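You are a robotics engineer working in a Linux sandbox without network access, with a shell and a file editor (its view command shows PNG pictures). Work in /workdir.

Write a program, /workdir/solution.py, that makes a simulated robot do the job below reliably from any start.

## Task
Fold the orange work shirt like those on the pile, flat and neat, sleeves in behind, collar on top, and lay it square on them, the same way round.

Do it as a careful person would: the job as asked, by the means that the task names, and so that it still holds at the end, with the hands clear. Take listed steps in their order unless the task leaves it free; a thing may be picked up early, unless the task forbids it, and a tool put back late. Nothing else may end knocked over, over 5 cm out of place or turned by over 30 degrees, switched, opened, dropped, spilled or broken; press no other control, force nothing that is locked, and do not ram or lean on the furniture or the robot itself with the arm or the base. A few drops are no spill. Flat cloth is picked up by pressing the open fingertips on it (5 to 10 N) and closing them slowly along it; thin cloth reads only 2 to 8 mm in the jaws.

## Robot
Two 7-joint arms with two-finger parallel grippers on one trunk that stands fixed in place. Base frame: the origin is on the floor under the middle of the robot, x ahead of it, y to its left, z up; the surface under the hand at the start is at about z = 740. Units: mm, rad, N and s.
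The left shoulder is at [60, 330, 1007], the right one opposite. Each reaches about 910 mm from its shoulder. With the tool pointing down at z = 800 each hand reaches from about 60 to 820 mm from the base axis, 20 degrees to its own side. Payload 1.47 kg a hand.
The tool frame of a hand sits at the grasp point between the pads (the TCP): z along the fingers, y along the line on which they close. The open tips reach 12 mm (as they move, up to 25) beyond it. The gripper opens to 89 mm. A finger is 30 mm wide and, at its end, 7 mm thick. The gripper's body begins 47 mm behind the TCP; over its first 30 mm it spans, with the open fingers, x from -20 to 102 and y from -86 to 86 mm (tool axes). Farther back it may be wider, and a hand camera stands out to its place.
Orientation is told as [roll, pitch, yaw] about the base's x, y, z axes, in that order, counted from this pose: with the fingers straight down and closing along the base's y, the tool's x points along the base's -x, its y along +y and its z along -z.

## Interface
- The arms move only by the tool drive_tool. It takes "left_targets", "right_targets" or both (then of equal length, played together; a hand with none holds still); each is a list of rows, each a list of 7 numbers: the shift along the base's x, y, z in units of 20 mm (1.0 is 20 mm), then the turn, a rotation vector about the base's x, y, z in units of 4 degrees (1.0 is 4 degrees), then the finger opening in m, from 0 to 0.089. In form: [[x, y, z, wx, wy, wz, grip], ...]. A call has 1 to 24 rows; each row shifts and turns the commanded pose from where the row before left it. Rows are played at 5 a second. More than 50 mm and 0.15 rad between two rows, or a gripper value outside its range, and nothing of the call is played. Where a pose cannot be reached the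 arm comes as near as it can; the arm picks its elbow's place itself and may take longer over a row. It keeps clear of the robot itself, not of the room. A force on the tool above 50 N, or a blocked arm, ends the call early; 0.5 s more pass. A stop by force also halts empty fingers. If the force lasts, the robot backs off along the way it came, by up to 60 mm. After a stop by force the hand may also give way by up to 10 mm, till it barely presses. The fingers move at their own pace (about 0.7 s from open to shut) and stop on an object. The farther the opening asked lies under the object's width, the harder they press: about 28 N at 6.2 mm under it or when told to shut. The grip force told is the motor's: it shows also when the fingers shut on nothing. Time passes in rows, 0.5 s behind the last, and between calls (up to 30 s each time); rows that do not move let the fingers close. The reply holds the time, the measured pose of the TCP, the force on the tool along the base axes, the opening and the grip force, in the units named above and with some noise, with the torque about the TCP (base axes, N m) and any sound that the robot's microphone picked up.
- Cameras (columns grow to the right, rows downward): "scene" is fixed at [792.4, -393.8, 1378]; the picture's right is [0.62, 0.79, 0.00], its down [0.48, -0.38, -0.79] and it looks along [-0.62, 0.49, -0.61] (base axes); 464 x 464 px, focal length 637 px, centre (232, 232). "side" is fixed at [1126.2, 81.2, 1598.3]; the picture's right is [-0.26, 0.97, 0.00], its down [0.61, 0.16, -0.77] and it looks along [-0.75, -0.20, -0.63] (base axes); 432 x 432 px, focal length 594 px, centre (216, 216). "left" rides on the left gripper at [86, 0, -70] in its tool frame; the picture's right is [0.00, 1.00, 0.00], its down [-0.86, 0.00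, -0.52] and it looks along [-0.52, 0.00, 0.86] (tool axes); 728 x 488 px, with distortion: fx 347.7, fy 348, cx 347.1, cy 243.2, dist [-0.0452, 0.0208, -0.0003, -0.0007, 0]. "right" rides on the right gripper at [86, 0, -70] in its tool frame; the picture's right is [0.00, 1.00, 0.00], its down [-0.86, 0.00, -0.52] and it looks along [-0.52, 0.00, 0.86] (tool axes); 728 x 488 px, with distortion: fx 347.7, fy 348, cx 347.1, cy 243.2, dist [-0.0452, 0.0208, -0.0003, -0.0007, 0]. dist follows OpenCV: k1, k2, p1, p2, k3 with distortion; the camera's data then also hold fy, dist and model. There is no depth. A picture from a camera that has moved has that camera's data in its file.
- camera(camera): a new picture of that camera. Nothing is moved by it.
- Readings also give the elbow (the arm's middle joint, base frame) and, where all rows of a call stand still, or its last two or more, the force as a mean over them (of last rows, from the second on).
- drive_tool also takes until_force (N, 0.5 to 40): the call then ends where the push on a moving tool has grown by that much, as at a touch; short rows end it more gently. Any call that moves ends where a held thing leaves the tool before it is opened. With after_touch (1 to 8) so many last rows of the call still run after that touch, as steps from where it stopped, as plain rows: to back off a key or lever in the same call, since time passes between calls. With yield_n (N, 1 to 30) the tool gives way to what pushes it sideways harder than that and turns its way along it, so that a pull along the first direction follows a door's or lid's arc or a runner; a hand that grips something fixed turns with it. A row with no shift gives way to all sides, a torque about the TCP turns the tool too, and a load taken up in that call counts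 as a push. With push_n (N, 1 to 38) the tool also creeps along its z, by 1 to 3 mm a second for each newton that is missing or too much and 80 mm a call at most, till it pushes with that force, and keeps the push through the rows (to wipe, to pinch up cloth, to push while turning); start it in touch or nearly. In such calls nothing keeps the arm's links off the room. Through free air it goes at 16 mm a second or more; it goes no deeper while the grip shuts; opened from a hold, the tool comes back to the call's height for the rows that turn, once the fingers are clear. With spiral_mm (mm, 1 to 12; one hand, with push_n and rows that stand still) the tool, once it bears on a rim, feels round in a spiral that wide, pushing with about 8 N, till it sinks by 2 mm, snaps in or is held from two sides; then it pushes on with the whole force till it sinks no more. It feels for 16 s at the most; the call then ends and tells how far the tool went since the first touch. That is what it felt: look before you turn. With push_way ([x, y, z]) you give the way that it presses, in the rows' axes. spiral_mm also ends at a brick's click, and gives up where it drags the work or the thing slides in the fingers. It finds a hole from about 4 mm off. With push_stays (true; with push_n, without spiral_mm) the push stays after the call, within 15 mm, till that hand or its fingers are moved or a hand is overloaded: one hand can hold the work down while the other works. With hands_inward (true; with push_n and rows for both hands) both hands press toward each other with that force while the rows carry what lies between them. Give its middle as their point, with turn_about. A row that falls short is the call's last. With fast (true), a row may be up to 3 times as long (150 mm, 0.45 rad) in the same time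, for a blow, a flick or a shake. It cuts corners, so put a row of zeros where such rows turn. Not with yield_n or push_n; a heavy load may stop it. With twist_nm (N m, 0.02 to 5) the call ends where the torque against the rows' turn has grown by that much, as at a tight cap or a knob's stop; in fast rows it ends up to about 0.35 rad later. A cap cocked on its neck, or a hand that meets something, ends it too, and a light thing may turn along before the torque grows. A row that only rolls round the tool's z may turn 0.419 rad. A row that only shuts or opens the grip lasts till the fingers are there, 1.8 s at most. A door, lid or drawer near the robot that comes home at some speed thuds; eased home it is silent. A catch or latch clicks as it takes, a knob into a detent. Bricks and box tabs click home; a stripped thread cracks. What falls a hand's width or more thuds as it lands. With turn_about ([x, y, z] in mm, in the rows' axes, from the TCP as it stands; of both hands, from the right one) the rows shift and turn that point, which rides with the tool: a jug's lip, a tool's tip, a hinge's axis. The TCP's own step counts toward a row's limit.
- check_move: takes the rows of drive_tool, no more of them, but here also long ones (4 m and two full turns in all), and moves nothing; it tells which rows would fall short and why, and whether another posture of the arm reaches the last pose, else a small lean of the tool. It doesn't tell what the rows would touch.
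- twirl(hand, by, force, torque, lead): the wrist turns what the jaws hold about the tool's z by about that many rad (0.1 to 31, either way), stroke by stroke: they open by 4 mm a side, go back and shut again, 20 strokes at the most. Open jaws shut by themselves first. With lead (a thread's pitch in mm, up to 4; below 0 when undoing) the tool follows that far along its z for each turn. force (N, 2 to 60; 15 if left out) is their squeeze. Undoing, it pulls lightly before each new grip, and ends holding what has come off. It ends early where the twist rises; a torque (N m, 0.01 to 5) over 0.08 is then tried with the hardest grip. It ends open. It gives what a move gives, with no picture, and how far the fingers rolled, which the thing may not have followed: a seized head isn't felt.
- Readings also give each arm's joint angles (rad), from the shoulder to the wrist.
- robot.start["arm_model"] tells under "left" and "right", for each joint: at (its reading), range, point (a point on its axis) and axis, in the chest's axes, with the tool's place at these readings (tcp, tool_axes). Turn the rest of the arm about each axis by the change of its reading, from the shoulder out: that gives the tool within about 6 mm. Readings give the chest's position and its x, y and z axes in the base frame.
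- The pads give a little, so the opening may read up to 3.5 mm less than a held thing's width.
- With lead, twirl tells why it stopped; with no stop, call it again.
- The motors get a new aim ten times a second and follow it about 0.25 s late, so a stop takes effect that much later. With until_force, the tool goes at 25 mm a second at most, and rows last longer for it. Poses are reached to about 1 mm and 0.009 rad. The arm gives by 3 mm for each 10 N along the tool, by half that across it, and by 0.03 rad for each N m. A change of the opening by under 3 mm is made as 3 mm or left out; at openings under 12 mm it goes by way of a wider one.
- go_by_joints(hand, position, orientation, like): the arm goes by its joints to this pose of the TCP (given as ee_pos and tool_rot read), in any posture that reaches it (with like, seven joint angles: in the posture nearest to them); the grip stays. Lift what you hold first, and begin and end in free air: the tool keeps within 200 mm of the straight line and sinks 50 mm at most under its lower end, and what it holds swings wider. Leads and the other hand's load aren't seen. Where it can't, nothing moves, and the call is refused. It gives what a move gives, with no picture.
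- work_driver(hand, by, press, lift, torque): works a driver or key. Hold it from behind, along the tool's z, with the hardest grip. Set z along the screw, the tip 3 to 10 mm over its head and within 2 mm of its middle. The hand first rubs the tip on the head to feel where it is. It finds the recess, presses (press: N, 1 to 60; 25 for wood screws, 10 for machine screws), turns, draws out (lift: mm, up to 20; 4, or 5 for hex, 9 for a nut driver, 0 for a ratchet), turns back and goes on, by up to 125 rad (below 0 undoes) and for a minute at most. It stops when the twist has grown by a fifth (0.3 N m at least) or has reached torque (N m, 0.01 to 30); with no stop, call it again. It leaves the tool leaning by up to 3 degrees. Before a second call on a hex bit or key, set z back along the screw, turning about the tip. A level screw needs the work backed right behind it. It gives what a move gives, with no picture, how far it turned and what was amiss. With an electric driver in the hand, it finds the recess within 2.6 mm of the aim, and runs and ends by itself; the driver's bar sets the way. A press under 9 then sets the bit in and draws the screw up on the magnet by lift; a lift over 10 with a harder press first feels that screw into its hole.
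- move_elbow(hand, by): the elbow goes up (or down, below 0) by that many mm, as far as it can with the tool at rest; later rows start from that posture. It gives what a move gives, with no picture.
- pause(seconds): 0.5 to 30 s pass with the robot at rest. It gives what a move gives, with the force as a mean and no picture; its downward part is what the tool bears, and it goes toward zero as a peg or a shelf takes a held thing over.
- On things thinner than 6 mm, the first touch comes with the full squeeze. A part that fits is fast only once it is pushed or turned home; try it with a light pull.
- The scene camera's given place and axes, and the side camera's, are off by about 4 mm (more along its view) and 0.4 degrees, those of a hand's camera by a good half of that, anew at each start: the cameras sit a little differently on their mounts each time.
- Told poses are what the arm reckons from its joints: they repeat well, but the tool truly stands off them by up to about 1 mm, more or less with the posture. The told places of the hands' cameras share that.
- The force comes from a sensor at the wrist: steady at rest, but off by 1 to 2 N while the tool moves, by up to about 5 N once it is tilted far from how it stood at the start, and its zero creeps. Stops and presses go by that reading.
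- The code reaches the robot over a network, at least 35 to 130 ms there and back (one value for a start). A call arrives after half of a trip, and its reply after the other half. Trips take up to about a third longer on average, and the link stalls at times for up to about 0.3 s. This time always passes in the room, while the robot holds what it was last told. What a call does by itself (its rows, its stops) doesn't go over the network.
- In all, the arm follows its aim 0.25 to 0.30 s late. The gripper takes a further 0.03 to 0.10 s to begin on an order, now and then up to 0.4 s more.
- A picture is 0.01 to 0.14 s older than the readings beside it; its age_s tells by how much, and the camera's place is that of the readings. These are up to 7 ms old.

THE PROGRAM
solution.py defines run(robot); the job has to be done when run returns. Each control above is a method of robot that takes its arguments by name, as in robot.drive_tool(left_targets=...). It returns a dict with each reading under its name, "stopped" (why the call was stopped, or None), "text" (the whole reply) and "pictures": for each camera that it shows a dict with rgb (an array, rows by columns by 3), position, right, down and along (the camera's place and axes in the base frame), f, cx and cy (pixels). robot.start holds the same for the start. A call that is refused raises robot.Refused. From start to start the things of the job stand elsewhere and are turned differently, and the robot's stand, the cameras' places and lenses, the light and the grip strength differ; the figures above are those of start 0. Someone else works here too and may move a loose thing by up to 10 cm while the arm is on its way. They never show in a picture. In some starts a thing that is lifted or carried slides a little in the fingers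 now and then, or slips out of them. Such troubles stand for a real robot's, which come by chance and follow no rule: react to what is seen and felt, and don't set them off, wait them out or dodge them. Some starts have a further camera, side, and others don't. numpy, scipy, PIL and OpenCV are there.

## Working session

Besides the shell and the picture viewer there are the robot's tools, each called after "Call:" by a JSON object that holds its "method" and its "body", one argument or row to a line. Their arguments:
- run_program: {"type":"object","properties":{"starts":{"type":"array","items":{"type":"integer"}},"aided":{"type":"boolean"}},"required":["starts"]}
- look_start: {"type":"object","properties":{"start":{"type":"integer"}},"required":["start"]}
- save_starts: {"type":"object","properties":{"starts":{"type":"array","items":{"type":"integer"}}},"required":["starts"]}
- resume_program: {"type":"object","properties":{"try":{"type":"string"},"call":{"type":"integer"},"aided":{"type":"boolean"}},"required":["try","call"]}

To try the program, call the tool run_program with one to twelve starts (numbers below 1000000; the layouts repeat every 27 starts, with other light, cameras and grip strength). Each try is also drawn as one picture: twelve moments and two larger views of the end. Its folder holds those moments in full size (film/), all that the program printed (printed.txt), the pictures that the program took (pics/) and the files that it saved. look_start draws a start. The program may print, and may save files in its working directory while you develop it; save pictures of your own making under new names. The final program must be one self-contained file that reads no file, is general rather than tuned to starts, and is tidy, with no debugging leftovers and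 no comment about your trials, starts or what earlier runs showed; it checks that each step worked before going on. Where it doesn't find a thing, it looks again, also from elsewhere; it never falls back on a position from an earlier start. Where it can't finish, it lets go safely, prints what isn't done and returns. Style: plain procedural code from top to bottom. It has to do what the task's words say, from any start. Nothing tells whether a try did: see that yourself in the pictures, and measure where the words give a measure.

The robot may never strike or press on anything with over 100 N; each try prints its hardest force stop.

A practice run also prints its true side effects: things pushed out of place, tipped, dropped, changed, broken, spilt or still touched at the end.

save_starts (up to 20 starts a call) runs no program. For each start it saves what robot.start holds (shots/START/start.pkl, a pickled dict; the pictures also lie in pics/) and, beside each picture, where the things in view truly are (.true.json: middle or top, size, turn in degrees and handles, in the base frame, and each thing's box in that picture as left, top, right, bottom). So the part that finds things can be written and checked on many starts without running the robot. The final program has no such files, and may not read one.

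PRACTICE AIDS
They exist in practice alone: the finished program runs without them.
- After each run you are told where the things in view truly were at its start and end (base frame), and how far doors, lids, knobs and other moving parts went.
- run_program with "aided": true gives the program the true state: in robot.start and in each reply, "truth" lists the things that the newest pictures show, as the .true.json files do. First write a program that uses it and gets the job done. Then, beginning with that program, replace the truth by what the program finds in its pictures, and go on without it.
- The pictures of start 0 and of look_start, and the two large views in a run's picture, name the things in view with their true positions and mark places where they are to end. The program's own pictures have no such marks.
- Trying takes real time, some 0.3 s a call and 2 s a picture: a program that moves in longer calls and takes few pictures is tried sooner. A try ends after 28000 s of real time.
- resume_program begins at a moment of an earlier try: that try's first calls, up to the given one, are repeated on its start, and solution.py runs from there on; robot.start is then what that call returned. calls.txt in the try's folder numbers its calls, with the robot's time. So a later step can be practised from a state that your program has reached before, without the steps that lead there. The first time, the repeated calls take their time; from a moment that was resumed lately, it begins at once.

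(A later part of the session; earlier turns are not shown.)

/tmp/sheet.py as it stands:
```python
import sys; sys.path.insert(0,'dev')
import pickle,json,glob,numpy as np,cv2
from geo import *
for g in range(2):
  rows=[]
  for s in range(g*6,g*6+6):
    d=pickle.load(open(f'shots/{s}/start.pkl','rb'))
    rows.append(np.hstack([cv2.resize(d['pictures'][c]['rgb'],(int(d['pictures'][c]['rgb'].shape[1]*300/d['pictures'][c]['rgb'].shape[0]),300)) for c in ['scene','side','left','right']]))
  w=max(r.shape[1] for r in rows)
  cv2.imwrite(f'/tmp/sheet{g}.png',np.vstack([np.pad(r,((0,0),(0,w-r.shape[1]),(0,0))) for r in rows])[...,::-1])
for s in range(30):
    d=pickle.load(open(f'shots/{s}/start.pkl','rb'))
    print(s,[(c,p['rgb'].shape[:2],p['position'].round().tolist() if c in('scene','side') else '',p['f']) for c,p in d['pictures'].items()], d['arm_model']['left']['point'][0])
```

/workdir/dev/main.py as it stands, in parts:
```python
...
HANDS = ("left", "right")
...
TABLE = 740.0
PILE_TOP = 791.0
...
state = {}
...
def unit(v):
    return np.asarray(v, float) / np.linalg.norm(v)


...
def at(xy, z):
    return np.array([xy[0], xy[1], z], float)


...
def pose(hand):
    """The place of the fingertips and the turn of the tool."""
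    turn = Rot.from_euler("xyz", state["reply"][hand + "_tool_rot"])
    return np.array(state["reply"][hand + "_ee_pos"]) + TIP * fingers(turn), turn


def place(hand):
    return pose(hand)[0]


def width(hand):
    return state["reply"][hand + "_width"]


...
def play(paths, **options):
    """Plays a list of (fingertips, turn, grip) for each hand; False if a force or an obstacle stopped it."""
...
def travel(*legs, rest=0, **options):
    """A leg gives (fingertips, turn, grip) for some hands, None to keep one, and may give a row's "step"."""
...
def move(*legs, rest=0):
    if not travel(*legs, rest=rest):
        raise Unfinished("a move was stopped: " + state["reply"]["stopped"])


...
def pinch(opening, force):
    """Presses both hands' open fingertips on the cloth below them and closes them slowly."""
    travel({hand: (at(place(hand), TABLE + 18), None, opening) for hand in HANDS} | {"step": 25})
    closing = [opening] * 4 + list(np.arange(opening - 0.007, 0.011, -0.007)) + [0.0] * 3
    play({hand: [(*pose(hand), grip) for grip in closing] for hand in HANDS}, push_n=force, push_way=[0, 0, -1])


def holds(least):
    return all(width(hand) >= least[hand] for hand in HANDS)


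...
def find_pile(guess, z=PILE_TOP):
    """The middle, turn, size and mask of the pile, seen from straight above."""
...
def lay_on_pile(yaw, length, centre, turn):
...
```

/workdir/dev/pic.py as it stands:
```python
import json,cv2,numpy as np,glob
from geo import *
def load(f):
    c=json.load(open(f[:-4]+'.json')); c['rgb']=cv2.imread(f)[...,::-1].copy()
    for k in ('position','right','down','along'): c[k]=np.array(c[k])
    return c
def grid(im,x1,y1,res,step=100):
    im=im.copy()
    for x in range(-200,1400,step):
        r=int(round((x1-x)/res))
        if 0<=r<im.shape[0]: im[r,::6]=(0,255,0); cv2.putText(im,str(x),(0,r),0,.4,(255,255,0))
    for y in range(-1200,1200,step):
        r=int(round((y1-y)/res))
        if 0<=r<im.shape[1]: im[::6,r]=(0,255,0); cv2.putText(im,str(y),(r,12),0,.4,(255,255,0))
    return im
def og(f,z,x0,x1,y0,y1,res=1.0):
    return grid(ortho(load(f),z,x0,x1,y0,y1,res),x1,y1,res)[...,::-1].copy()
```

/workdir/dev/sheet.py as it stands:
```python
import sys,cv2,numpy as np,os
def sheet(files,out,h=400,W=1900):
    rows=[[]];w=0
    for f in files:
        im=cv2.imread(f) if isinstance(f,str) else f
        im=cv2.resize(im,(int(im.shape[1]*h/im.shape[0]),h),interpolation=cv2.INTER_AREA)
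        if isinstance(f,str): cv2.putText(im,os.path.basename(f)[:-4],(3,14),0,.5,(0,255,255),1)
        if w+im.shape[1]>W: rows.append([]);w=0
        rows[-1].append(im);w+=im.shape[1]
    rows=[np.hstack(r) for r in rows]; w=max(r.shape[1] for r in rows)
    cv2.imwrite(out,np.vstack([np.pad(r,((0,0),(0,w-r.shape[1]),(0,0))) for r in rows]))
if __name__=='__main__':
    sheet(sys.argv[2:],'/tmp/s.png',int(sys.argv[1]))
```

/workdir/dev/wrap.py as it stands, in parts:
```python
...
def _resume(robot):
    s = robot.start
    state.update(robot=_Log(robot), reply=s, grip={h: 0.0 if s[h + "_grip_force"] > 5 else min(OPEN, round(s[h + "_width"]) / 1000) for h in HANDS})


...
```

```bash
cd /workdir && ls && ls dev && ls runs | tail -30 && wc -l dev/main.py dev/wrap.py && cat dev/main.py
```

```text
dev
pics
runs
shots
solution.py
start0
e1.py
e10.py
e11.py
e12.py
e13.py
e14.py
e15.py
e2.py
e3.py
e4.py
e5.py
e6.py
e7.py
e8.py
e9.py
geo.py
j.py
j2.py
kin.py
lib.py
lib0.py
main.py
main_020.py
pic.py
sheet.py
show.py
st.py
t_collar.py
t_push.py
v.sh
wrap.py
016_start8
017_start0
018_start0
019_start0
020_start23
020_start8
021_start23
021_start8
022_start8
023_start24
023_start26
023_start3
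023_start5
024_start10
024_start2
024_start4
024_start6
025_start4
026_start4
027_start4
028_start4
029_start4
030_start11
030_start12
030_start13
030_start14
030_start15
030_start18
030_start4
030_start9
  542 dev/main.py
   80 dev/wrap.py
  622 total
"""Folds the orange work shirt and lays it on the pile of folded ones.

1. The shirt is lifted by its shoulders and laid down in an S, so that its lower half lies behind the upper one.
2. The pile is slid to where both hands reach over it.
3. The shirt is lifted by one side's fold line and laid on the pile in an S, so that both sleeves go behind.
4. The pile is slid back to its place.

Lengths are in mm, angles in degrees, both in the base frame.
"""
import cv2
import numpy as np
from scipy import ndimage
from scipy.spatial.transform import Rotation as Rot

HANDS = ("left", "right")
SHOULDER = {"left": np.array([60.0, 330.0, 1007.0]), "right": np.array([60.0, -330.0, 1007.0])}
TIP = 25.0              # shut fingertips beyond the TCP
OPEN = 0.089
TABLE = 740.0
PILE_TOP = 791.0
PILE_HALF_WIDTH = 143.0
SHIRT_LENGTH = 672.0    # collar half and hem half together, as seen from above

CELL = 2.0              # the view from above is a grid of such cells
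GRID = np.stack(np.meshgrid(np.arange(1100, 0, -CELL), np.arange(900, -1100, -CELL), indexing="ij"), -1).astype(np.float32)

state = {}


class Unfinished(Exception):
    pass


# ---------------------------------------------------------------- geometry

def unit(v):
    return np.asarray(v, float) / np.linalg.norm(v)


def heading(angle):
    return np.array([np.cos(np.radians(angle)), np.sin(np.radians(angle))])


def angle_of(v):
    return np.degrees(np.arctan2(v[1], v[0]))


def left_of(v):
    return np.array([-v[1], v[0]])


def at(xy, z):
    return np.array([xy[0], xy[1], z], float)


def tool(yaw, lean=0.0, toward=0.0):
    """The hand camera on the side of the heading yaw, the fingers leaning to the heading toward."""
    return Rot.from_rotvec(np.radians(lean) * at(heading(toward - 90), 0)) * Rot.from_euler("z", 180 + yaw, degrees=True)


def fingers(turn):
    return turn.apply([0, 0, -1])


def reaches(hand, tip, way):
    """Whether the wrist gets there, from its offsets behind the TCP and the length of the arm."""
    wrist = tip - (TIP + 249) * way - SHOULDER[hand]
    return np.hypot(np.linalg.norm(wrist - (wrist @ way) * way) - 76, wrist @ way) < 629


def holding(hand, tip, yaw, lean=0.0, toward=0.0):
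    """The pose with the wanted lean, or leaning as much farther from the shoulder as the reach asks."""
    turn = tool(yaw, lean, toward)
    axis = unit(np.cross(fingers(turn), tip - SHOULDER[hand]))
    for more in np.radians(np.arange(91)):
        leaning = Rot.from_rotvec(more * axis) * turn
        if reaches(hand, tip, fingers(leaning)):
            break
    return tip, leaning


def leans(hand, tip, yaw):
    """The leans that reach the place with both fingertips at one height."""
    return [lean for lean in range(-20, 56) if reaches(hand, tip, fingers(tool(yaw, lean, yaw)))]


def level(hand, tip, yaw, lean=0.0):
    possible = leans(hand, tip, yaw)
    if not possible:
        raise Unfinished("a place is out of the %s hand's reach" % hand)
    return tool(yaw, min(possible, key=lambda other: abs(other - lean)), yaw)


# ---------------------------------------------------------------- moving

def pose(hand):
    """The place of the fingertips and the turn of the tool."""
    turn = Rot.from_euler("xyz", state["reply"][hand + "_tool_rot"])
    return np.array(state["reply"][hand + "_ee_pos"]) + TIP * fingers(turn), turn


def place(hand):
    return pose(hand)[0]


def width(hand):
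    return state["reply"][hand + "_width"]


def rows_along(hand, path):
    tip, turn = pose(hand)
    tcp, rows = tip - TIP * fingers(turn), []
    for next_tip, next_turn, grip in path:
        shift, spin = next_tip - TIP * fingers(next_turn) - tcp, (next_turn * turn.inv()).as_rotvec()
        shift *= min(1, 49 / max(np.linalg.norm(shift), 1))
        spin *= min(1, 0.147 / max(np.linalg.norm(spin), 0.01))
        rows.append([float(v) for v in (*shift / 20, *np.degrees(spin) / 4, grip)])
        tcp, turn = tcp + shift, Rot.from_rotvec(spin) * turn
    return rows


def play(paths, **options):
    """Plays a list of (fingertips, turn, grip) for each hand; False if a force or an obstacle stopped it."""
    count, first = len(next(iter(paths.values()))), 0
    while first < count:
        last = min(first + 24, count)
        targets = {hand + "_targets": rows_along(hand, path[first:last]) for hand, path in paths.items()}
        state["reply"] = state["robot"].drive_tool(**targets, **options)
        state["grip"].update({hand: path[last - 1][2] for hand, path in paths.items()})
        if state["reply"]["stopped"]:
            return False
        off = [sum(np.linalg.norm(place(hand) - path[k][0]) for hand, path in paths.items()) for k in range(first, last)]
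        ended_early = off[-1] > 14 and not options
        first = first + int(np.argmin(off)) + 1 if ended_early else last
    return True


def travel(*legs, rest=0, **options):
    """A leg gives (fingertips, turn, grip) for some hands, None to keep one, and may give a row's "step"."""
    hands = [hand for hand in HANDS if any(hand in leg for leg in legs)]
    now = {hand: (*pose(hand), state["grip"][hand]) for hand in hands}
    paths = {hand: [] for hand in hands}
    for leg in legs:
        goal = {hand: [old if new is None else new for old, new in zip(now[hand], (*leg.get(hand, ()), None, None, None))]
                for hand in hands}
        spins = {hand: (goal[hand][1] * now[hand][1].inv()).as_rotvec() for hand in hands}
        count = int(np.ceil(max(max(np.linalg.norm(goal[hand][0] - now[hand][0]) / leg.get("step", 44),
                                    np.linalg.norm(spins[hand]) / 0.13, 1) for hand in hands)))
        for hand in hands:
            (tip, turn, _), (end, _, grip) = now[hand], goal[hand]
            paths[hand] += [(tip + (end - tip) * k / count, Rot.from_rotvec(spins[hand] * k / count) * turn, grip)
                            for k in range(1, count + 1)]
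        now = goal
    return play({hand: path + path[-1:] * rest for hand, path in paths.items()}, **options)


def move(*legs, rest=0):
    if not travel(*legs, rest=rest):
        raise Unfinished("a move was stopped: " + state["reply"]["stopped"])


def get_ready():
    """Raises both hands, their cameras ahead and looking straight down."""
    waiting = {"left": 250, "right": -250}
    for hand in HANDS * 2:
        if hand in waiting:
            try:
                state["reply"] = state["robot"].go_by_joints(
                    hand=hand, position=[450, waiting[hand], 1300], orientation=tool(0, 31).as_euler("xyz").tolist(),
                    like=[0.29, -0.49, 0, 1.73, -0.15, 1.38, 0.28])
            except state["robot"].Refused:
                continue
            if not state["reply"]["stopped"]:
                del waiting[hand]
    if waiting:
        raise Unfinished("the hands could not be raised")


# ---------------------------------------------------------------- handling cloth

def pinch(opening, force):
    """Presses both hands' open fingertips on the cloth below them and closes them slowly."""
    travel({hand: (at(place(hand), TABLE + 18), None, opening) for hand in HANDS} | {"step": 25})
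    closing = [opening] * 4 + list(np.arange(opening - 0.007, 0.011, -0.007)) + [0.0] * 3
    play({hand: [(*pose(hand), grip) for grip in closing] for hand in HANDS}, push_n=force, push_way=[0, 0, -1])


def holds(least):
    return all(width(hand) >= least[hand] for hand in HANDS)


def span():
    return np.linalg.norm(place("left") - place("right"))


def tension():
    return (np.array(state["reply"]["right_force"]) - state["reply"]["left_force"]) @ unit(place("left") - place("right")) / 2


def stretch(force, most):
    """Draws the hands apart till the cloth between them pulls with about that force."""
    limit = span() + most
    while span() < limit - 4 and tension() < force - 0.6:
        more = min(np.clip((force - tension()) / 0.15, 6, 26), limit - span()) / 2 * unit(place("left") - place("right"))
        move({"left": (place("left") + more,), "right": (place("right") - more,)}, rest=1)


def let_go():
    travel({hand: (None, None, 0.032) for hand in HANDS}, {hand: (place(hand) + [0, 0, 110],) for hand in HANDS})


# ---------------------------------------------------------------- seeing

def project(camera, points):
    d = points - np.asarray(camera["position"])
    depth = d @ np.asarray(camera["along"])
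    a, b = (d @ np.asarray(camera[axis]) / np.maximum(depth, 1.0) for axis in ("right", "down"))
    r2 = a * a + b * b
    k1, k2, p1, p2, k3 = camera.get("dist", np.zeros(5))
    gain = 1 + r2 * (k1 + r2 * (k2 + r2 * k3))
    u = camera["f"] * (a * gain + 2 * p1 * a * b + p2 * (r2 + 2 * a * a)) + camera["cx"]
    v = camera.get("fy", camera["f"]) * (b * gain + p1 * (r2 + 2 * b * b) + 2 * p2 * a * b) + camera["cy"]
    hidden = (depth < 1) | (r2 > 2.2)
    return np.where(hidden, -9, u).astype(np.float32), np.where(hidden, -9, v).astype(np.float32)


def clear_of_fingers(camera):
    clear = np.ones(camera["rgb"].shape[:2], np.uint8)
    for finger in ([(178, 296), (216, 296), (236, 366), (200, 488), (10, 488), (60, 428), (104, 412)],
                   [(524, 296), (488, 296), (468, 366), (506, 488), (700, 488), (646, 428), (600, 412)]):
        cv2.fillPoly(clear, [np.array(finger)], 0)
    return clear


def top_view(hands, z):
    """New pictures of these hands' cameras, drawn on the grid at height z, and the cells that they show."""
    rgb = np.zeros((*GRID.shape[:2], 3), np.uint8)
    best = np.full(GRID.shape[:2], np.inf, np.float32)
    for hand in hands:
        camera = state["robot"].camera(camera=hand)["pictures"][hand]
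        u, v = project(camera, np.dstack([GRID, np.full(GRID.shape[:2], z, np.float32)]))
        slant = np.linalg.norm(GRID - camera["position"][:2], axis=-1) / (camera["position"][2] - z)
        take = (cv2.remap(clear_of_fingers(camera), u, v, cv2.INTER_NEAREST) > 0) & (slant < best)
        rgb[take] = cv2.remap(camera["rgb"], u, v, cv2.INTER_LINEAR, borderMode=cv2.BORDER_REPLICATE)[take]
        best[take] = slant[take]
    return rgb, np.isfinite(best)


def orange(rgb):
    r, g, b = np.moveaxis(rgb.astype(np.float32), -1, 0)
    return (r - b > 0.48 * r) & (r - g > 0.22 * r) & (r > 45)


def patches(rgb):
    labels, count = ndimage.label(ndimage.binary_opening(ndimage.binary_fill_holes(orange(rgb))))
    sizes = np.bincount(labels.ravel()) * CELL ** 2
    return [labels == k for k in range(1, count + 1) if sizes[k] > 30000]


def middle(mask):
    return GRID[mask].mean(0).astype(float)


def outline(mask):
    contour = max(cv2.findContours(mask.astype(np.uint8), cv2.RETR_EXTERNAL, cv2.CHAIN_APPROX_NONE)[0], key=len)
    return GRID[contour[:, 0, 1], contour[:, 0, 0]].astype(float)


def extreme(points, way, band=3.0):
    reach = points @ unit(way)
    return points[reach > reach.max() - band].mean(0)


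def look_from(spots, z):
    """Holds each hand's camera straight over its spot, 480 mm above the table."""
    move({hand: holding(hand, at(np.asarray(xy) - [40, 0], TABLE + 460), 0, 31) + (OPEN,) for hand, xy in spots.items()})
    return top_view(spots, z)


def mismatch(mask, spots, z, radius, slack):
    """The area around the hands' spots in which new pictures differ from the mask by more than the slack."""
    rgb, seen = top_view(spots, z)
    cloth = orange(rgb)
    inside, outside = (ndimage.distance_transform_edt(side) * CELL for side in (mask, ~mask))
    near = np.any([np.linalg.norm(GRID - xy, axis=-1) < radius for xy in spots.values()], axis=0)
    wrong = seen & near & np.where(cloth, outside > slack, (inside > 10) & (inside < 45))
    return ndimage.binary_opening(wrong).sum() * CELL ** 2


def find_both():
    """The masks of the loose shirt and of the pile, which lies to its right."""
    for spots in ({"left": (520, 200), "right": (520, -260)}, {"left": (600, 80), "right": (600, -420)},
                  {"left": (430, 330), "right": (480, -520)}):
        found = sorted(patches(look_from(spots, TABLE + 5)[0]), key=lambda mask: -middle(mask)[1])
        if len(found) >= 2:
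            return found[0], found[-1]
    raise Unfinished("the shirt and the pile were not both found")


def find_pile(guess, z=PILE_TOP):
    """The middle, turn, size and mask of the pile, seen from straight above."""
    for shift in ((0, 0), (-60, -90), (-60, 90)):
        found = patches(look_from({"right": guess + shift}, z)[0])
        if not found:
            continue
        mask = min(found, key=lambda m: np.linalg.norm(middle(m) - guess))
        edge = outline(mask)
        turn = (cv2.minAreaRect(edge.astype(np.float32))[2] + 45) % 90 - 45
        axes = np.array([heading(turn), heading(turn + 90)])
        low, high = (edge @ axes.T).min(0), (edge @ axes.T).max(0)
        centre = (low + high) / 2 @ axes
        if np.linalg.norm(centre - guess - shift) < 130:
            return centre, turn, high - low, mask
        guess = centre
    raise Unfinished("the pile was not found")


def find_shoulders(mask):
    """Grip places on the two tips of the far edge, and the heading from hem to collar."""
    edge = outline(mask)
    hull = cv2.convexHull(edge.astype(np.float32))[:, 0].astype(float)
    sides = []
    for a, b in zip(hull, np.roll(hull, -1, 0)):
        out = left_of(unit(b - a))
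        out *= np.sign(out @ (a - edge.mean(0)))
        sides.append((np.linalg.norm(b - a) * (out[0] > 0.5), out))
    out = max(sides, key=lambda side: side[0])[1]
    ways = {hand: unit(out + side * 0.75 * left_of(out)) for hand, side in zip(HANDS, (1, -1))}
    return {hand: extreme(edge, way) - 24 * way for hand, way in ways.items()}, angle_of(out)


def measure_half(mask):
    """The halved shirt, collar to the right: its length, and the ends of the fold line on its far side."""
    edge = outline(mask)
    corner = extreme(edge, heading(60))
    crease = edge[(edge[:, 0] < corner[0] - 30) & (edge[:, 0] > corner[0] - 380) & (edge[:, 1] > corner[1] - 70)]
    inward = -unit([1, np.polyfit(crease[:, 0], crease[:, 1], 1)[0]])
    up = left_of(inward)
    corner = corner + (crease.mean(0) - corner) @ up * up
    local = (edge - corner) @ np.array([up, inward]).T
    top = local[local[:, 0] > 250]
    far, near = (extreme(top[np.abs(top[:, 1] - centre) < 62], [1, tilt], 2) for centre, tilt in ((168, -0.1), (312, 0.1)))
    line = far[1] - 66
    shoulder = top[np.abs(top[:, 1] - line) < 3, 0].max()
    depth = min(SHIRT_LENGTH - far[0], shoulder) - 26
    return {"left": corner + 25 * up + 95 * inward, "right": corner + depth * up + line * inward}, far, near, shoulder


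def measure_folded(mask, pile, turn):
    """How far the outline lies beyond the pile's at the near, right, far and left edge, and the collar off its middle."""
    axes = np.array([heading(turn), heading(turn + 90)])
    new, old = outline(mask) @ axes.T, outline(pile) @ axes.T
    beyond = np.concatenate([old.min(0) - new.min(0), new.max(0) - old.max(0)])
    centre = (new[:, 1].min() + new[:, 1].max()) / 2
    points = [extreme(new[np.abs(new[:, 1] - centre - side * 70) < 45], [1, 0], 2) for side in (1, -1)]
    return beyond, (points[0][1] + points[1][1]) / 2 - centre, points[0][1] - points[1][1]


# ---------------------------------------------------------------- the steps

def abreast(centre, z, facing, gap, left=0.0, right=0.0, step=44):
    """A leg with the hands side by side; left and right tell how far their fingers lean ahead.

    The cloth hangs over the tips of fingers that lean back, so such a hand goes lower.
    """
    side = gap / 2 * heading(facing + 90)
    return {"left": holding("left", at(centre + side, z), facing, left, facing),
            "right": holding("right", at(centre - side, z + 0.42 * min(right, 0)), facing, right, facing), "step": step}


def take_hold(mask, spots, yaw, opening, force, least):
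    """Pinches the cloth at the two spots and lifts it a little; False, with empty hands, if that fails."""
    move({hand: (at(xy, TABLE + 100), level(hand, at(xy, TABLE), yaw), OPEN) for hand, xy in spots.items()})
    if mismatch(mask, spots, TABLE + 10, 110, 20) > 1500:
        return False
    pinch(opening, force)
    pinched = {hand: (place(hand) + [0, 0, 8],) for hand in HANDS}
    move({hand: (place(hand) + [-20, 0, 80],) for hand in HANDS}, rest=1)
    if holds(least):
        return True
    move(pinched | {"step": 25})
    let_go()
    return False


def take_by_shoulders():
    for force in (7, 8, 9, 10, 10):
        shirt, _ = find_both()
        spots, yaw = find_shoulders(shirt)
        if take_hold(shirt, spots, yaw, 0.045, force, {"left": 1.5, "right": 1.5}):
            return yaw
    raise Unfinished("the shirt could not be taken by its shoulders")


def lay_in_half(yaw, length):
    """Lays the hanging shirt down to the left, hem first, and comes back over it with the upper half."""
    centre, gap = (place("left") + place("right"))[:2] / 2, span() + 40
    crease = np.array([540.0, 350.0])

    def laying(y, z, gap, left, right, step):
        return abreast(crease + [0, y], z, -90, gap, left, right, step)

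    move(abreast(centre - [50, 0], 975, yaw - 15, gap - 20), abreast(np.array([500, 0]), 1315, -55, gap),
         laying(-415, 1372, gap, 0, 0, 44), rest=1)
    stretch(2.0, 35)
    gap, turning = span() - 5, TABLE + length - 99
    move(laying(-340, 1272, gap, 0, -20, 40), laying(-140, 1230, gap, 0, -45, 40), laying(-5, turning + 30, gap, 0, -55, 40),
         laying(0, turning, gap, 0, -55, 15), laying(-72, turning - 60, gap, 10, -25, 30),
         laying(185 - length, 860, gap, 55, 55, 30), rest=1)
    # Taut shoulders and leaning fingers hold the collar up, which else would catch on the hem and roll under.
    stretch(tension() + 4.2, 60)
    taut = span()
    move(laying(133 - length, 810, taut, 55, 55, 25), laying(110 - length, 775, taut, 55, 55, 25),
         laying(108 - length, 764, gap, 40, 40, 25))
    let_go()


def find_half():
    for spots in ({"left": (600, 310), "right": (600, 20)}, {"left": (520, 400), "right": (520, -40)}):
        found = [mask for mask in patches(look_from(spots, TABLE + 12)[0]) if middle(mask)[1] > 0]
        if found:
            return max(found, key=np.sum)
    raise Unfinished("the halved shirt was not found")


def slide_pile(centre, turn, goal, goal_turn, mask=None):
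    """Pushes the pile sideways with the right hand's open fingertips; False if it no longer lies where it was seen."""
    way = goal - centre
    way[0] = np.clip(way[0], -0.45 * abs(way[1]), 0.45 * abs(way[1]))
    side = np.sign(way[1])
    mean = (turn + goal_turn) / 2
    slant = way @ heading(mean) / abs(way @ heading(mean + 90))
    steering = side * 180 ** 2 * np.radians(goal_turn - turn) / np.linalg.norm(way)
    offset = np.clip(steering - PILE_HALF_WIDTH * slant, -115, 115)
    outside = centre - side * (PILE_HALF_WIDTH + 60) * heading(turn + 90)
    while offset > -115 and not all(leans("right", at(outside + offset * heading(turn), z), turn - side * 90)
                                    for z in (TABLE, TABLE + 90, TABLE + 175)):
        offset -= 5

    def pushing(share, gap, rise=0.0, step=30):
        angle = turn + share * (goal_turn - turn)
        out = -side * heading(angle + 90)
        touch = at(centre + share * way + offset * heading(angle) + (PILE_HALF_WIDTH + gap) * out, TABLE + 4 + rise)
        hand = level("right", touch + at(20 * out, 0), angle_of(out), -8)
        upright = -fingers(hand)[2]
        end = touch + 15 * at(upright * out, np.sqrt(max(0, 1 - upright ** 2)))
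        return {"right": (end + (TIP - 13) * fingers(hand), hand, OPEN), "step": step}

    move(pushing(0, 35, 170, 44))
    if mask is not None and mismatch(mask, {"right": centre}, PILE_TOP, 235, 35) > 2500:
        return False
    move(pushing(0, 35, 100, 40))
    if not travel(pushing(0, 35), until_force=8):
        move(pushing(0, 35, 170, 44))
        return False
    for share in np.linspace(0, 1, int(np.linalg.norm(way) / 90) + 2)[1:]:
        move(pushing(share, 0))
        if np.linalg.norm(state["reply"]["right_force"]) > 6:
            move(pushing(share, 8, 2))
    move(pushing(1, 25, 5), pushing(1, 25, 170, 44))
    return True


def fetch_pile(guess):
    """Slides the pile next to the shirt, noting its place, and tells how it lies there."""
    for _ in range(5):
        centre, turn, size, mask = find_pile(guess)
        if centre[1] > -255:
            return centre, turn, size, mask
        goal = np.array([np.clip(centre[0], 510, 560), -225])
        guess = centre
        if slide_pile(centre, turn, goal, np.clip(turn, -12, -3), mask):
            state.setdefault("home", (centre, turn))
            guess = goal
        state["pile"] = guess
    raise Unfinished("the pile could not be slid within reach of both hands")


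def return_pile(z):
    """Slides the pile back to its place, and tells whether it lies there."""
    home, home_turn = state["home"]
    for _ in range(4):
        centre, turn, _, _ = find_pile(state["pile"], z)
        if abs(centre[1] - home[1]) < 25:
            break
        state["pile"] = home if slide_pile(centre, turn, home, home_turn) else centre
    return np.linalg.norm(centre - home) < 45 and abs(turn - home_turn) < 25


def take_by_side():
    for force in (7, 9, 10, 10):
        half = find_half()
        spots, far, near, shoulder = measure_half(half)
        yaw = angle_of(spots["right"] - spots["left"])
        if take_hold(half, spots, yaw, 0.06, force, {"left": 2.0, "right": 5.0}):
            return yaw, far[0]
    raise Unfinished("the halved shirt could not be taken by its side")


def lay_on_pile(yaw, length, centre, turn):
    between, gap = (place("left") + place("right"))[:2] / 2, span() + 3
    ahead, across = heading(turn), heading(turn + 90)

    def lifted(xy, z, angle):
        return {hand: holding(hand, at(xy + side * gap / 2 * heading(angle), z), angle) for hand, side in zip(HANDS, (-1, 1))}

    def over_pile(left, z, forward, lean, step):
        near = centre + (27 - length / 2 + forward) * ahead + left * across
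        return {"left": holding("left", at(near, z), turn, lean, turn - 90),
                "right": holding("right", at(near + gap * ahead, z), turn), "step": step}

    move(lifted(between - [110, 30], 1105, yaw + 20), lifted(np.array([520, 110]), 1270, turn - 30),
         over_pile(270, 1292, 20, 10, 44), rest=1)
    stretch(2.5, 14)
    top_view(["right"], PILE_TOP)
    gap = span() - 2
    move(*(over_pile(*leg) for leg in (
        (167, 1237, 26, 25, 44), (27, 1148, 25, 40, 44), (-63, 1078, 22, 52, 40), (-153, 1042, 19, 60, 33),
        (-212, 1055, 15, 66, 22), (-153, 1072, 10, 60, 30), (-78, 1018, 5, 50, 32), (77, 840, 2, 25, 35), (120, 815, 2, 15, 22))))
    let_go()
    move({"left": holding("left", np.array([450.0, 300.0, 1200.0]), 0, 31)})


def do_job():
    get_ready()
    _, pile = find_both()
    centre, _, size, _ = find_pile(middle(pile) + [0, 25])
    lay_in_half(take_by_shoulders(), size[0])
    measure_half(find_half())
    centre, turn, _, pile = fetch_pile(centre)
    lay_on_pile(*take_by_side(), centre, turn)
    measure_folded(find_pile(centre, PILE_TOP + 18)[3], pile, turn)
    if not return_pile(PILE_TOP + 18):
        raise Unfinished("the pile is not back in its place")


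def run(robot):
    state.update(robot=robot, reply=robot.start, grip={hand: OPEN for hand in HANDS})
    try:
        do_job()
    except Unfinished as reason:
        print("Not done:", reason)
```

```bash
cd /workdir && cat dev/wrap.py && cat dev/show.py
```

```text
# ---- development wrapper
import time as _time
_T0 = _time.time()


class _Log:
    def __init__(self, robot):
        self.r, self.start, self.Refused, self.n = robot, robot.start, robot.Refused, 0

    def __getattr__(self, name):
        def call(**kw):
            r = getattr(self.r, name)(**kw)
            self.n += 1
            if name != "camera":
                rows = len(kw.get("left_targets") or kw.get("right_targets") or [])
                print("#%d %s%d t=%.1f/%.0f" % (self.n, name[0], rows, r["time_s"], _time.time() - _T0),
                      *["%s%s F%s w%.1f" % (h[0], np.round(r[h + "_ee_pos"]).astype(int).tolist(), r[h + "_force"], r[h + "_width"]) for h in HANDS
                        if name != "drive_tool" or h + "_targets" in kw], ("STOP " + r["stopped"][:90]) if r["stopped"] else "")
            else:
                for t in r.get("truth") or []:
                    key = (t["name"], str(t["centre"]))
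                    if key not in state.setdefault("told", set()):
                        state["told"].add(key)
                        if "own_corners" in t:
                            print("   truth own", np.array(t["own_corners"]).astype(int).tolist(), "neck", t.get("neck"), "top", t["top_z"], "corners", np.array(t["corners"]).astype(int).tolist())
                        elif t["centre"][2] > 780:
                            print("   truth pile", t["centre"], t["yaw"] + 90)
            return r
        return call


def _short(v):
    if isinstance(v, np.ndarray):
        return "mask" if v.ndim > 1 else v.round().astype(int).tolist()
        return {k: _short(x) for k, x in v.items()}
    if isinstance(v, (tuple, list)):
        return [_short(x) for x in v]
    return round(float(v), 1) if isinstance(v, (float, np.floating)) else v


def _traced(name):
    f = globals()[name]
    def g(*a, **k):
        out = f(*a, **k)
        print("  ", name, "->", _short(out))
        return out
    globals()[name] = g


for _n in ("find_pile", "find_shoulders", "measure_half", "mismatch", "measure_folded", "half_fault", "folded_fault"):
    if _n in globals():
        _traced(_n)
_top_view, _run = top_view, run


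def top_view(hands, z):
    out = _top_view(hands, z)
    state["views"] = state.get("views", 0) + 1
    cv2.imwrite("top_%02d.png" % state["views"], out[0][..., ::-1])
    print("   view", state["views"], z)
    return out


def _resume(robot):
    s = robot.start
    state.update(robot=_Log(robot), reply=s, grip={h: 0.0 if s[h + "_grip_force"] > 5 else min(OPEN, round(s[h + "_width"]) / 1000) for h in HANDS})


def run(robot):
    import io, contextlib
    out = io.StringIO()
    try:
        with contextlib.redirect_stdout(out):
            _run(_Log(robot))
    finally:
        open("log.txt", "w").write(out.getvalue())
        print("".join(l for l in out.getvalue().splitlines(True) if "STOP" in l or "measure_" in l or "fault" in l or l[0] not in "# "), end="")
import sys,glob,cv2,numpy as np
sys.path.insert(0,'/workdir/dev')
from sheet import sheet
from pic import grid
def top(f,x0=150,x1=950,y0=-450,y1=650,s=2):
    im=cv2.imread(f)[int((1100-x1)/2):int((1100-x0)/2),int((900-y1)/2):int((900-y0)/2)]
    im=cv2.resize(im,None,fx=s,fy=s,interpolation=cv2.INTER_CUBIC)
    im=grid(im[...,::-1],x1,y1,2/s)[...,::-1].copy()
    cv2.putText(im,f.split('runs/')[-1],(40,35),0,.6,(255,0,0),2)
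    return im
if __name__=='__main__':
    h=int(sys.argv[1]); ims=[]; box=dict()
    for f in sys.argv[2:]:
        if f.startswith('box='): box=dict(zip(('x0','x1','y0','y1'),map(int,f[4:].split(',')))); continue
        ims.append(top(f,**box) if '/top_' in f else f)
    sheet(ims,'/tmp/s.png',h)
```

```bash
cd /workdir && cat runs/030_start4/log.txt | cut -c1-260 && ls runs/030_start4 && cat runs/030_start4/calls.txt | cut -c1-120 | sed -n 40,70p
```

```text
#1 g0 t=3.9/3 l[450, 250, 1300] F[-0.1, 0.4, 0.0] w88.8 r[410, -342, 1034] F[0.1, 0.0, -0.6] w88.8 
#2 g0 t=7.4/6 l[450, 250, 1300] F[-0.2, 0.2, 0.3] w88.8 r[450, -250, 1300] F[0.3, 0.4, 0.3] w88.8 
#3 d3 t=8.8/8 l[467, 200, 1220] F[0.1, -0.2, 0.3] w88.8 r[467, -260, 1220] F[0.5, 0.3, -0.1] w88.8 
   truth own [[415, 172, 742], [343, -269, 745], [515, -265, 741], [507, 119, 741]] neck [559.0, -112.0, 742.0] top 806.0 corners [[621, 89, 743], [347, 134, 786], [308, -260, 770], [647, -285, 743]]
   view 1 745.0
#6 d9 t=11.5/13 r[406, -624, 1222] F[0.8, 0.4, 0.2] w88.8 
   truth pile [439.0, -601.0, 789.0] 5.0
   view 2 791.0
   find_pile -> [[438, -607], 5.6, [356, 281], 'mask']
#8 d9 t=14.1/16 l[467, 200, 1222] F[0.1, 0.3, -0.2] w88.8 r[467, -260, 1222] F[0.7, -0.1, 0.4] w88.8 
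   view 3 745.0
   find_shoulders -> [{'left': [601, 75], 'right': [640, -259]}, 6.5]
#11 d10 t=17.9/23 l[602, 76, 866] F[0.1, 0.0, -0.1] w88.8 r[640, -259, 865] F[-0.2, -0.4, -0.1] w88.8 
   view 4 750.0
   mismatch -> 0.0
#14 d4 t=20.4/42 l[602, 75, 782] F[0.3, -0.1, 0.1] w45.1 r[639, -259, 783] F[-0.2, 0.0, 0.1] w44.7 
#15 d11 t=28.9/175 l[604, 75, 769] F[-0.1, 0.4, 6.0] w7.1 r[641, -258, 767] F[-0.5, 0.4, 6.7] w6.1 
#16 d3 t=30.9/244 l[582, 76, 844] F[0.3, 0.0, -0.3] w7.1 r[619, -259, 842] F[0.2, 0.4, -0.4] w2.7 
#17 d23 t=36.1/343 l[708, -53, 1381] F[-0.8, -0.1, -0.8] w6.7 r[345, -72, 1394] F[1.3, 0.6, -0.5] w2.7 
#18 d2 t=37.2/354 l[711, -53, 1381] F[-1.1, 0.1, -0.4] w6.7 r[341, -72, 1394] F[1.2, 0.4, -0.3] w2.7 
#19 d2 t=38.2/365 l[714, -53, 1381] F[-1.4, 0.0, -0.4] w6.7 r[339, -71, 1395] F[1.5, 0.1, -0.5] w2.7 
#20 d24 t=43.8/432 l[732, 296, 973] F[-0.5, -0.2, -0.4] w3.6 r[348, 279, 956] F[0.2, -0.1, -0.2] w2.7 
#21 d10 t=47.1/470 l[732, 199, 876] F[-0.6, 0.3, -0.2] w3.6 r[342, 192, 880] F[0.7, 0.2, -0.5] w2.7 
#22 d2 t=48.6/489 l[744, 199, 875] F[-1.6, 0.0, -0.1] w3.6 r[329, 193, 881] F[2.0, 0.0, -0.3] w2.7 
#23 d2 t=50.3/511 l[754, 200, 875] F[-3.2, 0.2, -0.4] w3.1 r[320, 193, 881] F[4.3, 0.2, -0.3] w2.7 
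#24 d2 t=51.8/530 l[757, 200, 874] F[-4.7, 0.4, -0.5] w3.6 r[317, 192, 882] F[4.8, 0.1, -0.7] w2.7 
#25 d8 t=53.9/552 l[757, 142, 816] F[-4.4, 0.3, -0.6] w3.6 r[320, 134, 809] F[4.6, -0.3, -0.1] w2.7 
#26 d4 t=55.4/567 l[732, 118, 784] F[-0.3, -0.3, 0.1] w3.1 r[346, 119, 783] F[-0.2, 0.1, -0.2] w2.7 
#27 d4 t=57.4/582 l[732, 118, 894] F[-0.1, -0.1, -0.2] w32.3 r[346, 119, 893] F[0.2, 0.0, -0.4] w31.5 
#28 d13 t=60.7/585 l[547, 310, 1221] F[0.1, -0.3, 0.3] w88.4 r[547, 20, 1221] F[0.8, 0.2, -0.3] w88.8 
   truth own [[752, 65, 742], [307, 77, 742], [321, 226, 748], [732, 175, 745]] neck [537.0, 37.0, 742.0] top 784.0 corners [[760, 58, 752], [785, 358, 748], [310, 339, 751], [307, 77, 742]]
   view 5 752.0
   measure_half -> [{'left': [685, 344], 'right': [678, 81]}, [358, 162], [356, 308], 325.4]
#31 d15 t=64.6/592 r[386, -608, 1222] F[0.6, 0.7, 0.0] w88.8 
   view 6 791.0
   find_pile -> [[436, -607], 5.2, [355, 282], 'mask']
#33 d13 t=68.0/596 r[412, -805, 930] F[0.2, 0.0, 0.3] w88.8 
   view 7 791.0
   mismatch -> 68.0
#35 d2 t=69.4/599 r[412, -805, 858] F[0.2, 0.0, -0.2] w88.8 
#36 d4 t=74.0/603 r[412, -805, 760] F[0.0, 0.2, 0.4] w88.8 
#37 d4 t=75.4/606 r[419, -694, 760] F[-0.1, -2.4, 2.0] w88.8 
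#38 d3 t=76.6/610 r[429, -615, 759] F[-0.7, -1.6, 1.9] w88.8 
#39 d3 t=77.9/613 r[439, -537, 758] F[0.1, -1.0, -0.3] w88.8 
#40 d3 t=79.1/617 r[449, -461, 760] F[-0.2, -1.1, -0.4] w88.8 
#41 d3 t=80.4/621 r[459, -383, 759] F[-0.5, -3.6, 4.5] w89.2 
#42 d5 t=82.0/623 r[458, -407, 928] F[0.3, 0.2, 0.3] w88.8 
#43 d14 t=85.5/626 r[457, -225, 1221] F[0.9, 0.6, -0.1] w88.8 
   truth pile [489.0, -230.0, 789.0] -2.0
   view 8 791.0
   find_pile -> [[487, -234], -0.8, [356, 281], 'mask']
#45 d6 t=88.3/630 l[547, 310, 1221] F[0.0, 0.2, -0.2] w88.4 r[546, 19, 1223] F[1.0, 0.6, 0.0] w88.8 
   view 9 752.0
   measure_half -> [{'left': [685, 343], 'right': [678, 80]}, [357, 163], [356, 310], 324.4]
#48 d14 t=92.8/637 l[686, 344, 865] F[0.2, -0.1, -0.6] w88.4 r[679, 74, 864] F[0.3, 0.0, -0.1] w88.8 
   view 10 750.0
   mismatch -> 48.0
#51 d4 t=95.5/655 l[686, 343, 783] F[0.0, -0.4, 0.1] w60.5 r[680, 73, 782] F[-0.2, 0.0, 0.1] w60.1 
#52 d13 t=105.1/833 l[687, 342, 770] F[-0.4, -0.3, 7.4] w7.1 r[680, 75, 772] F[-0.4, -0.6, 6.9] w3.6 
#53 d3 t=106.9/863 l[666, 343, 845] F[0.0, -0.5, -0.4] w4.4 r[659, 74, 845] F[0.3, 0.4, -0.2] w3.6 
#54 d3 t=108.3/884 l[687, 342, 778] F[-0.5, -0.2, 2.1] w4.4 r[679, 75, 780] F[0.1, 0.4, -0.1] w3.6 
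#55 d4 t=110.3/906 l[686, 342, 887] F[0.0, -0.5, -0.2] w31.5 r[680, 74, 889] F[0.4, 0.3, -0.5] w32.3 
#56 d14 t=113.8/909 l[547, 311, 1222] F[-0.5, -0.5, 0.3] w88.4 r[547, 20, 1222] F[0.5, 0.9, 0.4] w88.8 
   truth own [[765, 94, 742], [322, 80, 742], [339, 230, 747], [705, 192, 745]] neck [559.0, 36.0, 742.0] top 788.0 corners [[769, 95, 754], [736, 361, 741], [331, 343, 752], [322, 80, 742]]
   view 11 752.0
   measure_half -> [{'left': [635, 348], 'right': [690, 84]}, [357, 108], [351, 252], 329.3]
Not done: a place is out of the right hand's reach
calls.txt
film
film.png
log.txt
pics
printed.txt
solution.py
top_01.png
top_02.png
top_03.png
top_04.png
top_05.png
top_06.png
top_07.png
top_08.png
top_09.png
top_10.png
top_11.png
40 79.1 s drive_tool
41 80.4 s drive_tool
42 82.0 s drive_tool
43 85.5 s drive_tool
44 85.5 s camera
45 88.3 s drive_tool
46 88.4 s camera
47 88.5 s camera
48 92.8 s drive_tool
49 92.9 s camera
50 93.1 s camera
51 95.5 s drive_tool
52 105.1 s drive_tool
53 106.9 s drive_tool
54 108.3 s drive_tool
55 110.3 s drive_tool
56 113.8 s drive_tool
57 113.9 s camera
58 114.1 s camera
```

```bash
cd /workdir && python3 dev/show.py 470 box=230,860,-80,430 runs/030_start4/top_09.png runs/030_start9/top_09.png runs/030_start13/top_09.png runs/030_start18/top_09.png; ls runs/030_start4/ runs/030_start4/pics | head -80
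```

```text
runs/030_start4/:
calls.txt
film
film.png
log.txt
pics
printed.txt
solution.py
top_01.png
top_02.png
top_03.png
top_04.png
top_05.png
top_06.png
top_07.png
top_08.png
top_09.png
top_10.png
top_11.png

runs/030_start4/pics:
000_left.json
000_left.png
000_right.json
000_right.png
000_scene.json
000_scene.png
000_side.json
000_side.png
005_left.json
005_left.png
006_right.json
006_right.png
008_right.json
008_right.png
011_left.json
011_left.png
012_right.json
012_right.png
014_left.json
014_left.png
015_right.json
015_right.png
038_left.json
038_left.png
039_right.json
039_right.png
041_right.json
041_right.png
044_right.json
044_right.png
057_right.json
057_right.png
059_left.json
059_left.png
060_right.json
060_right.png
063_left.json
063_left.png
064_right.json
064_right.png
073_left.json
073_left.png
074_right.json
074_right.png
```

View /tmp/s.png

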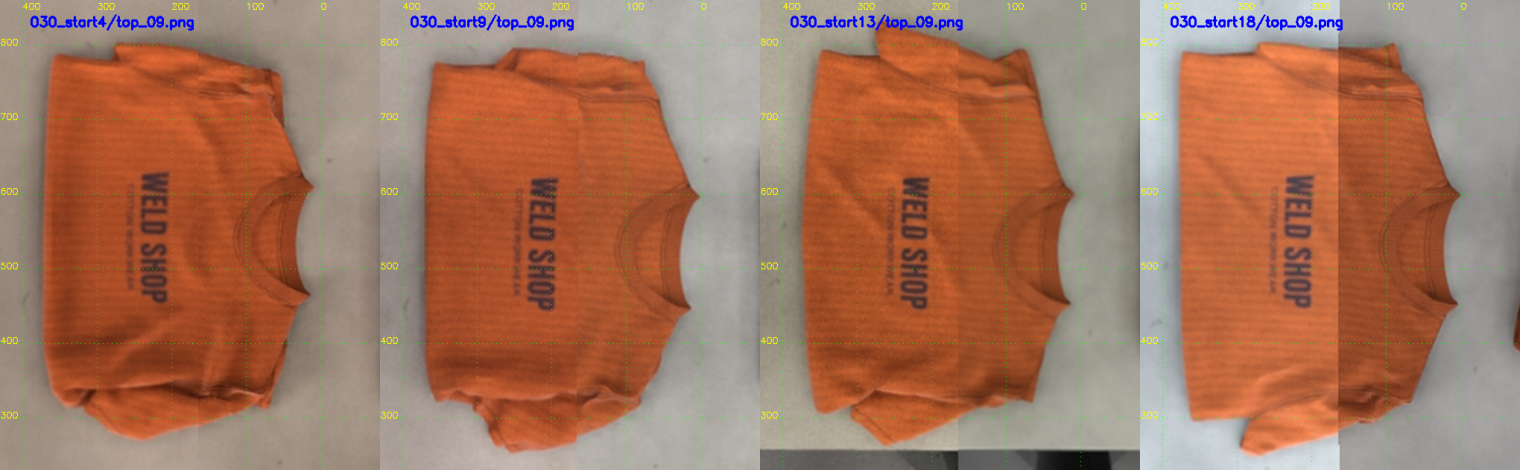

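```bash
cd /workdir && cp dev/main.py dev/main_030.py && python3 - <<'E'
s=open('dev/main.py').read()
old=s[s.index('def pinch(opening, force):'):s.index('def holds(least):')]
new='''def pinch(hands, opening, force):
    """Presses the open fingertips on the cloth below them and closes them slowly."""
    travel({hand: (at(place(hand), TABLE + 18), None, opening) for hand in hands} | {"step": 25})
    closing = [opening] * 4 + list(np.arange(opening - 0.007, 0.011, -0.007)) + [0.0] * 3
    play({hand: [(*pose(hand), grip) for grip in closing] for hand in hands}, push_n=force, push_way=[0, 0, -1])


def unpinch(hands, opening):
    """Opens the fingers along the cloth, which smooths it again, and lifts them off."""
    widening = list(np.arange(0.014, opening, 0.007)) + [opening] * 2
    play({hand: [(*pose(hand), grip) for grip in widening] for hand in hands}, push_n=3, push_way=[0, 0, -1])
    move({hand: (at(place(hand), TABLE + 25),) for hand in hands})


'''
s=s.replace(old,new)
s=s.replace('''def holds(least):
    return all(width(hand) >= least[hand] for hand in HANDS)
''','''def lacking(least):
    """The hands that have less cloth between their fingers than they should."""
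    return [hand for hand in HANDS if width(hand) < least[hand]]
''')
open('dev/main.py','w').write(s)
E
cat > dev/t_repinch.py <<'E'


def run(robot):
    _resume(robot)
    least = {"left": 2.0, "right": 5.0}
    for force in (9, 10):
        missed = lacking(least)
        if not missed:
            break
        unpinch(missed, 0.06)
        between = (place("left") + place("right")) / 2
        goal = {hand: at(place(hand) + 14 * unit((between - place(hand)) * [1, 1, 0]), TABLE + 25) for hand in missed}
        move({hand: (goal[hand],) for hand in missed})
        state["robot"].camera(camera="right")
        pinch(missed, 0.06, force)
    move({hand: (place(hand) + [-20, 0, 80],) for hand in HANDS}, rest=1)
    state["robot"].camera(camera="scene")
    lay_on_pile(-91.5, 357, np.array([487., -234]), -0.8)
    find_pile(np.array([487., -234]), PILE_TOP + 18)
E
cat dev/main.py dev/wrap.py dev/t_repinch.py > solution.py
```

```text
(no output)
```

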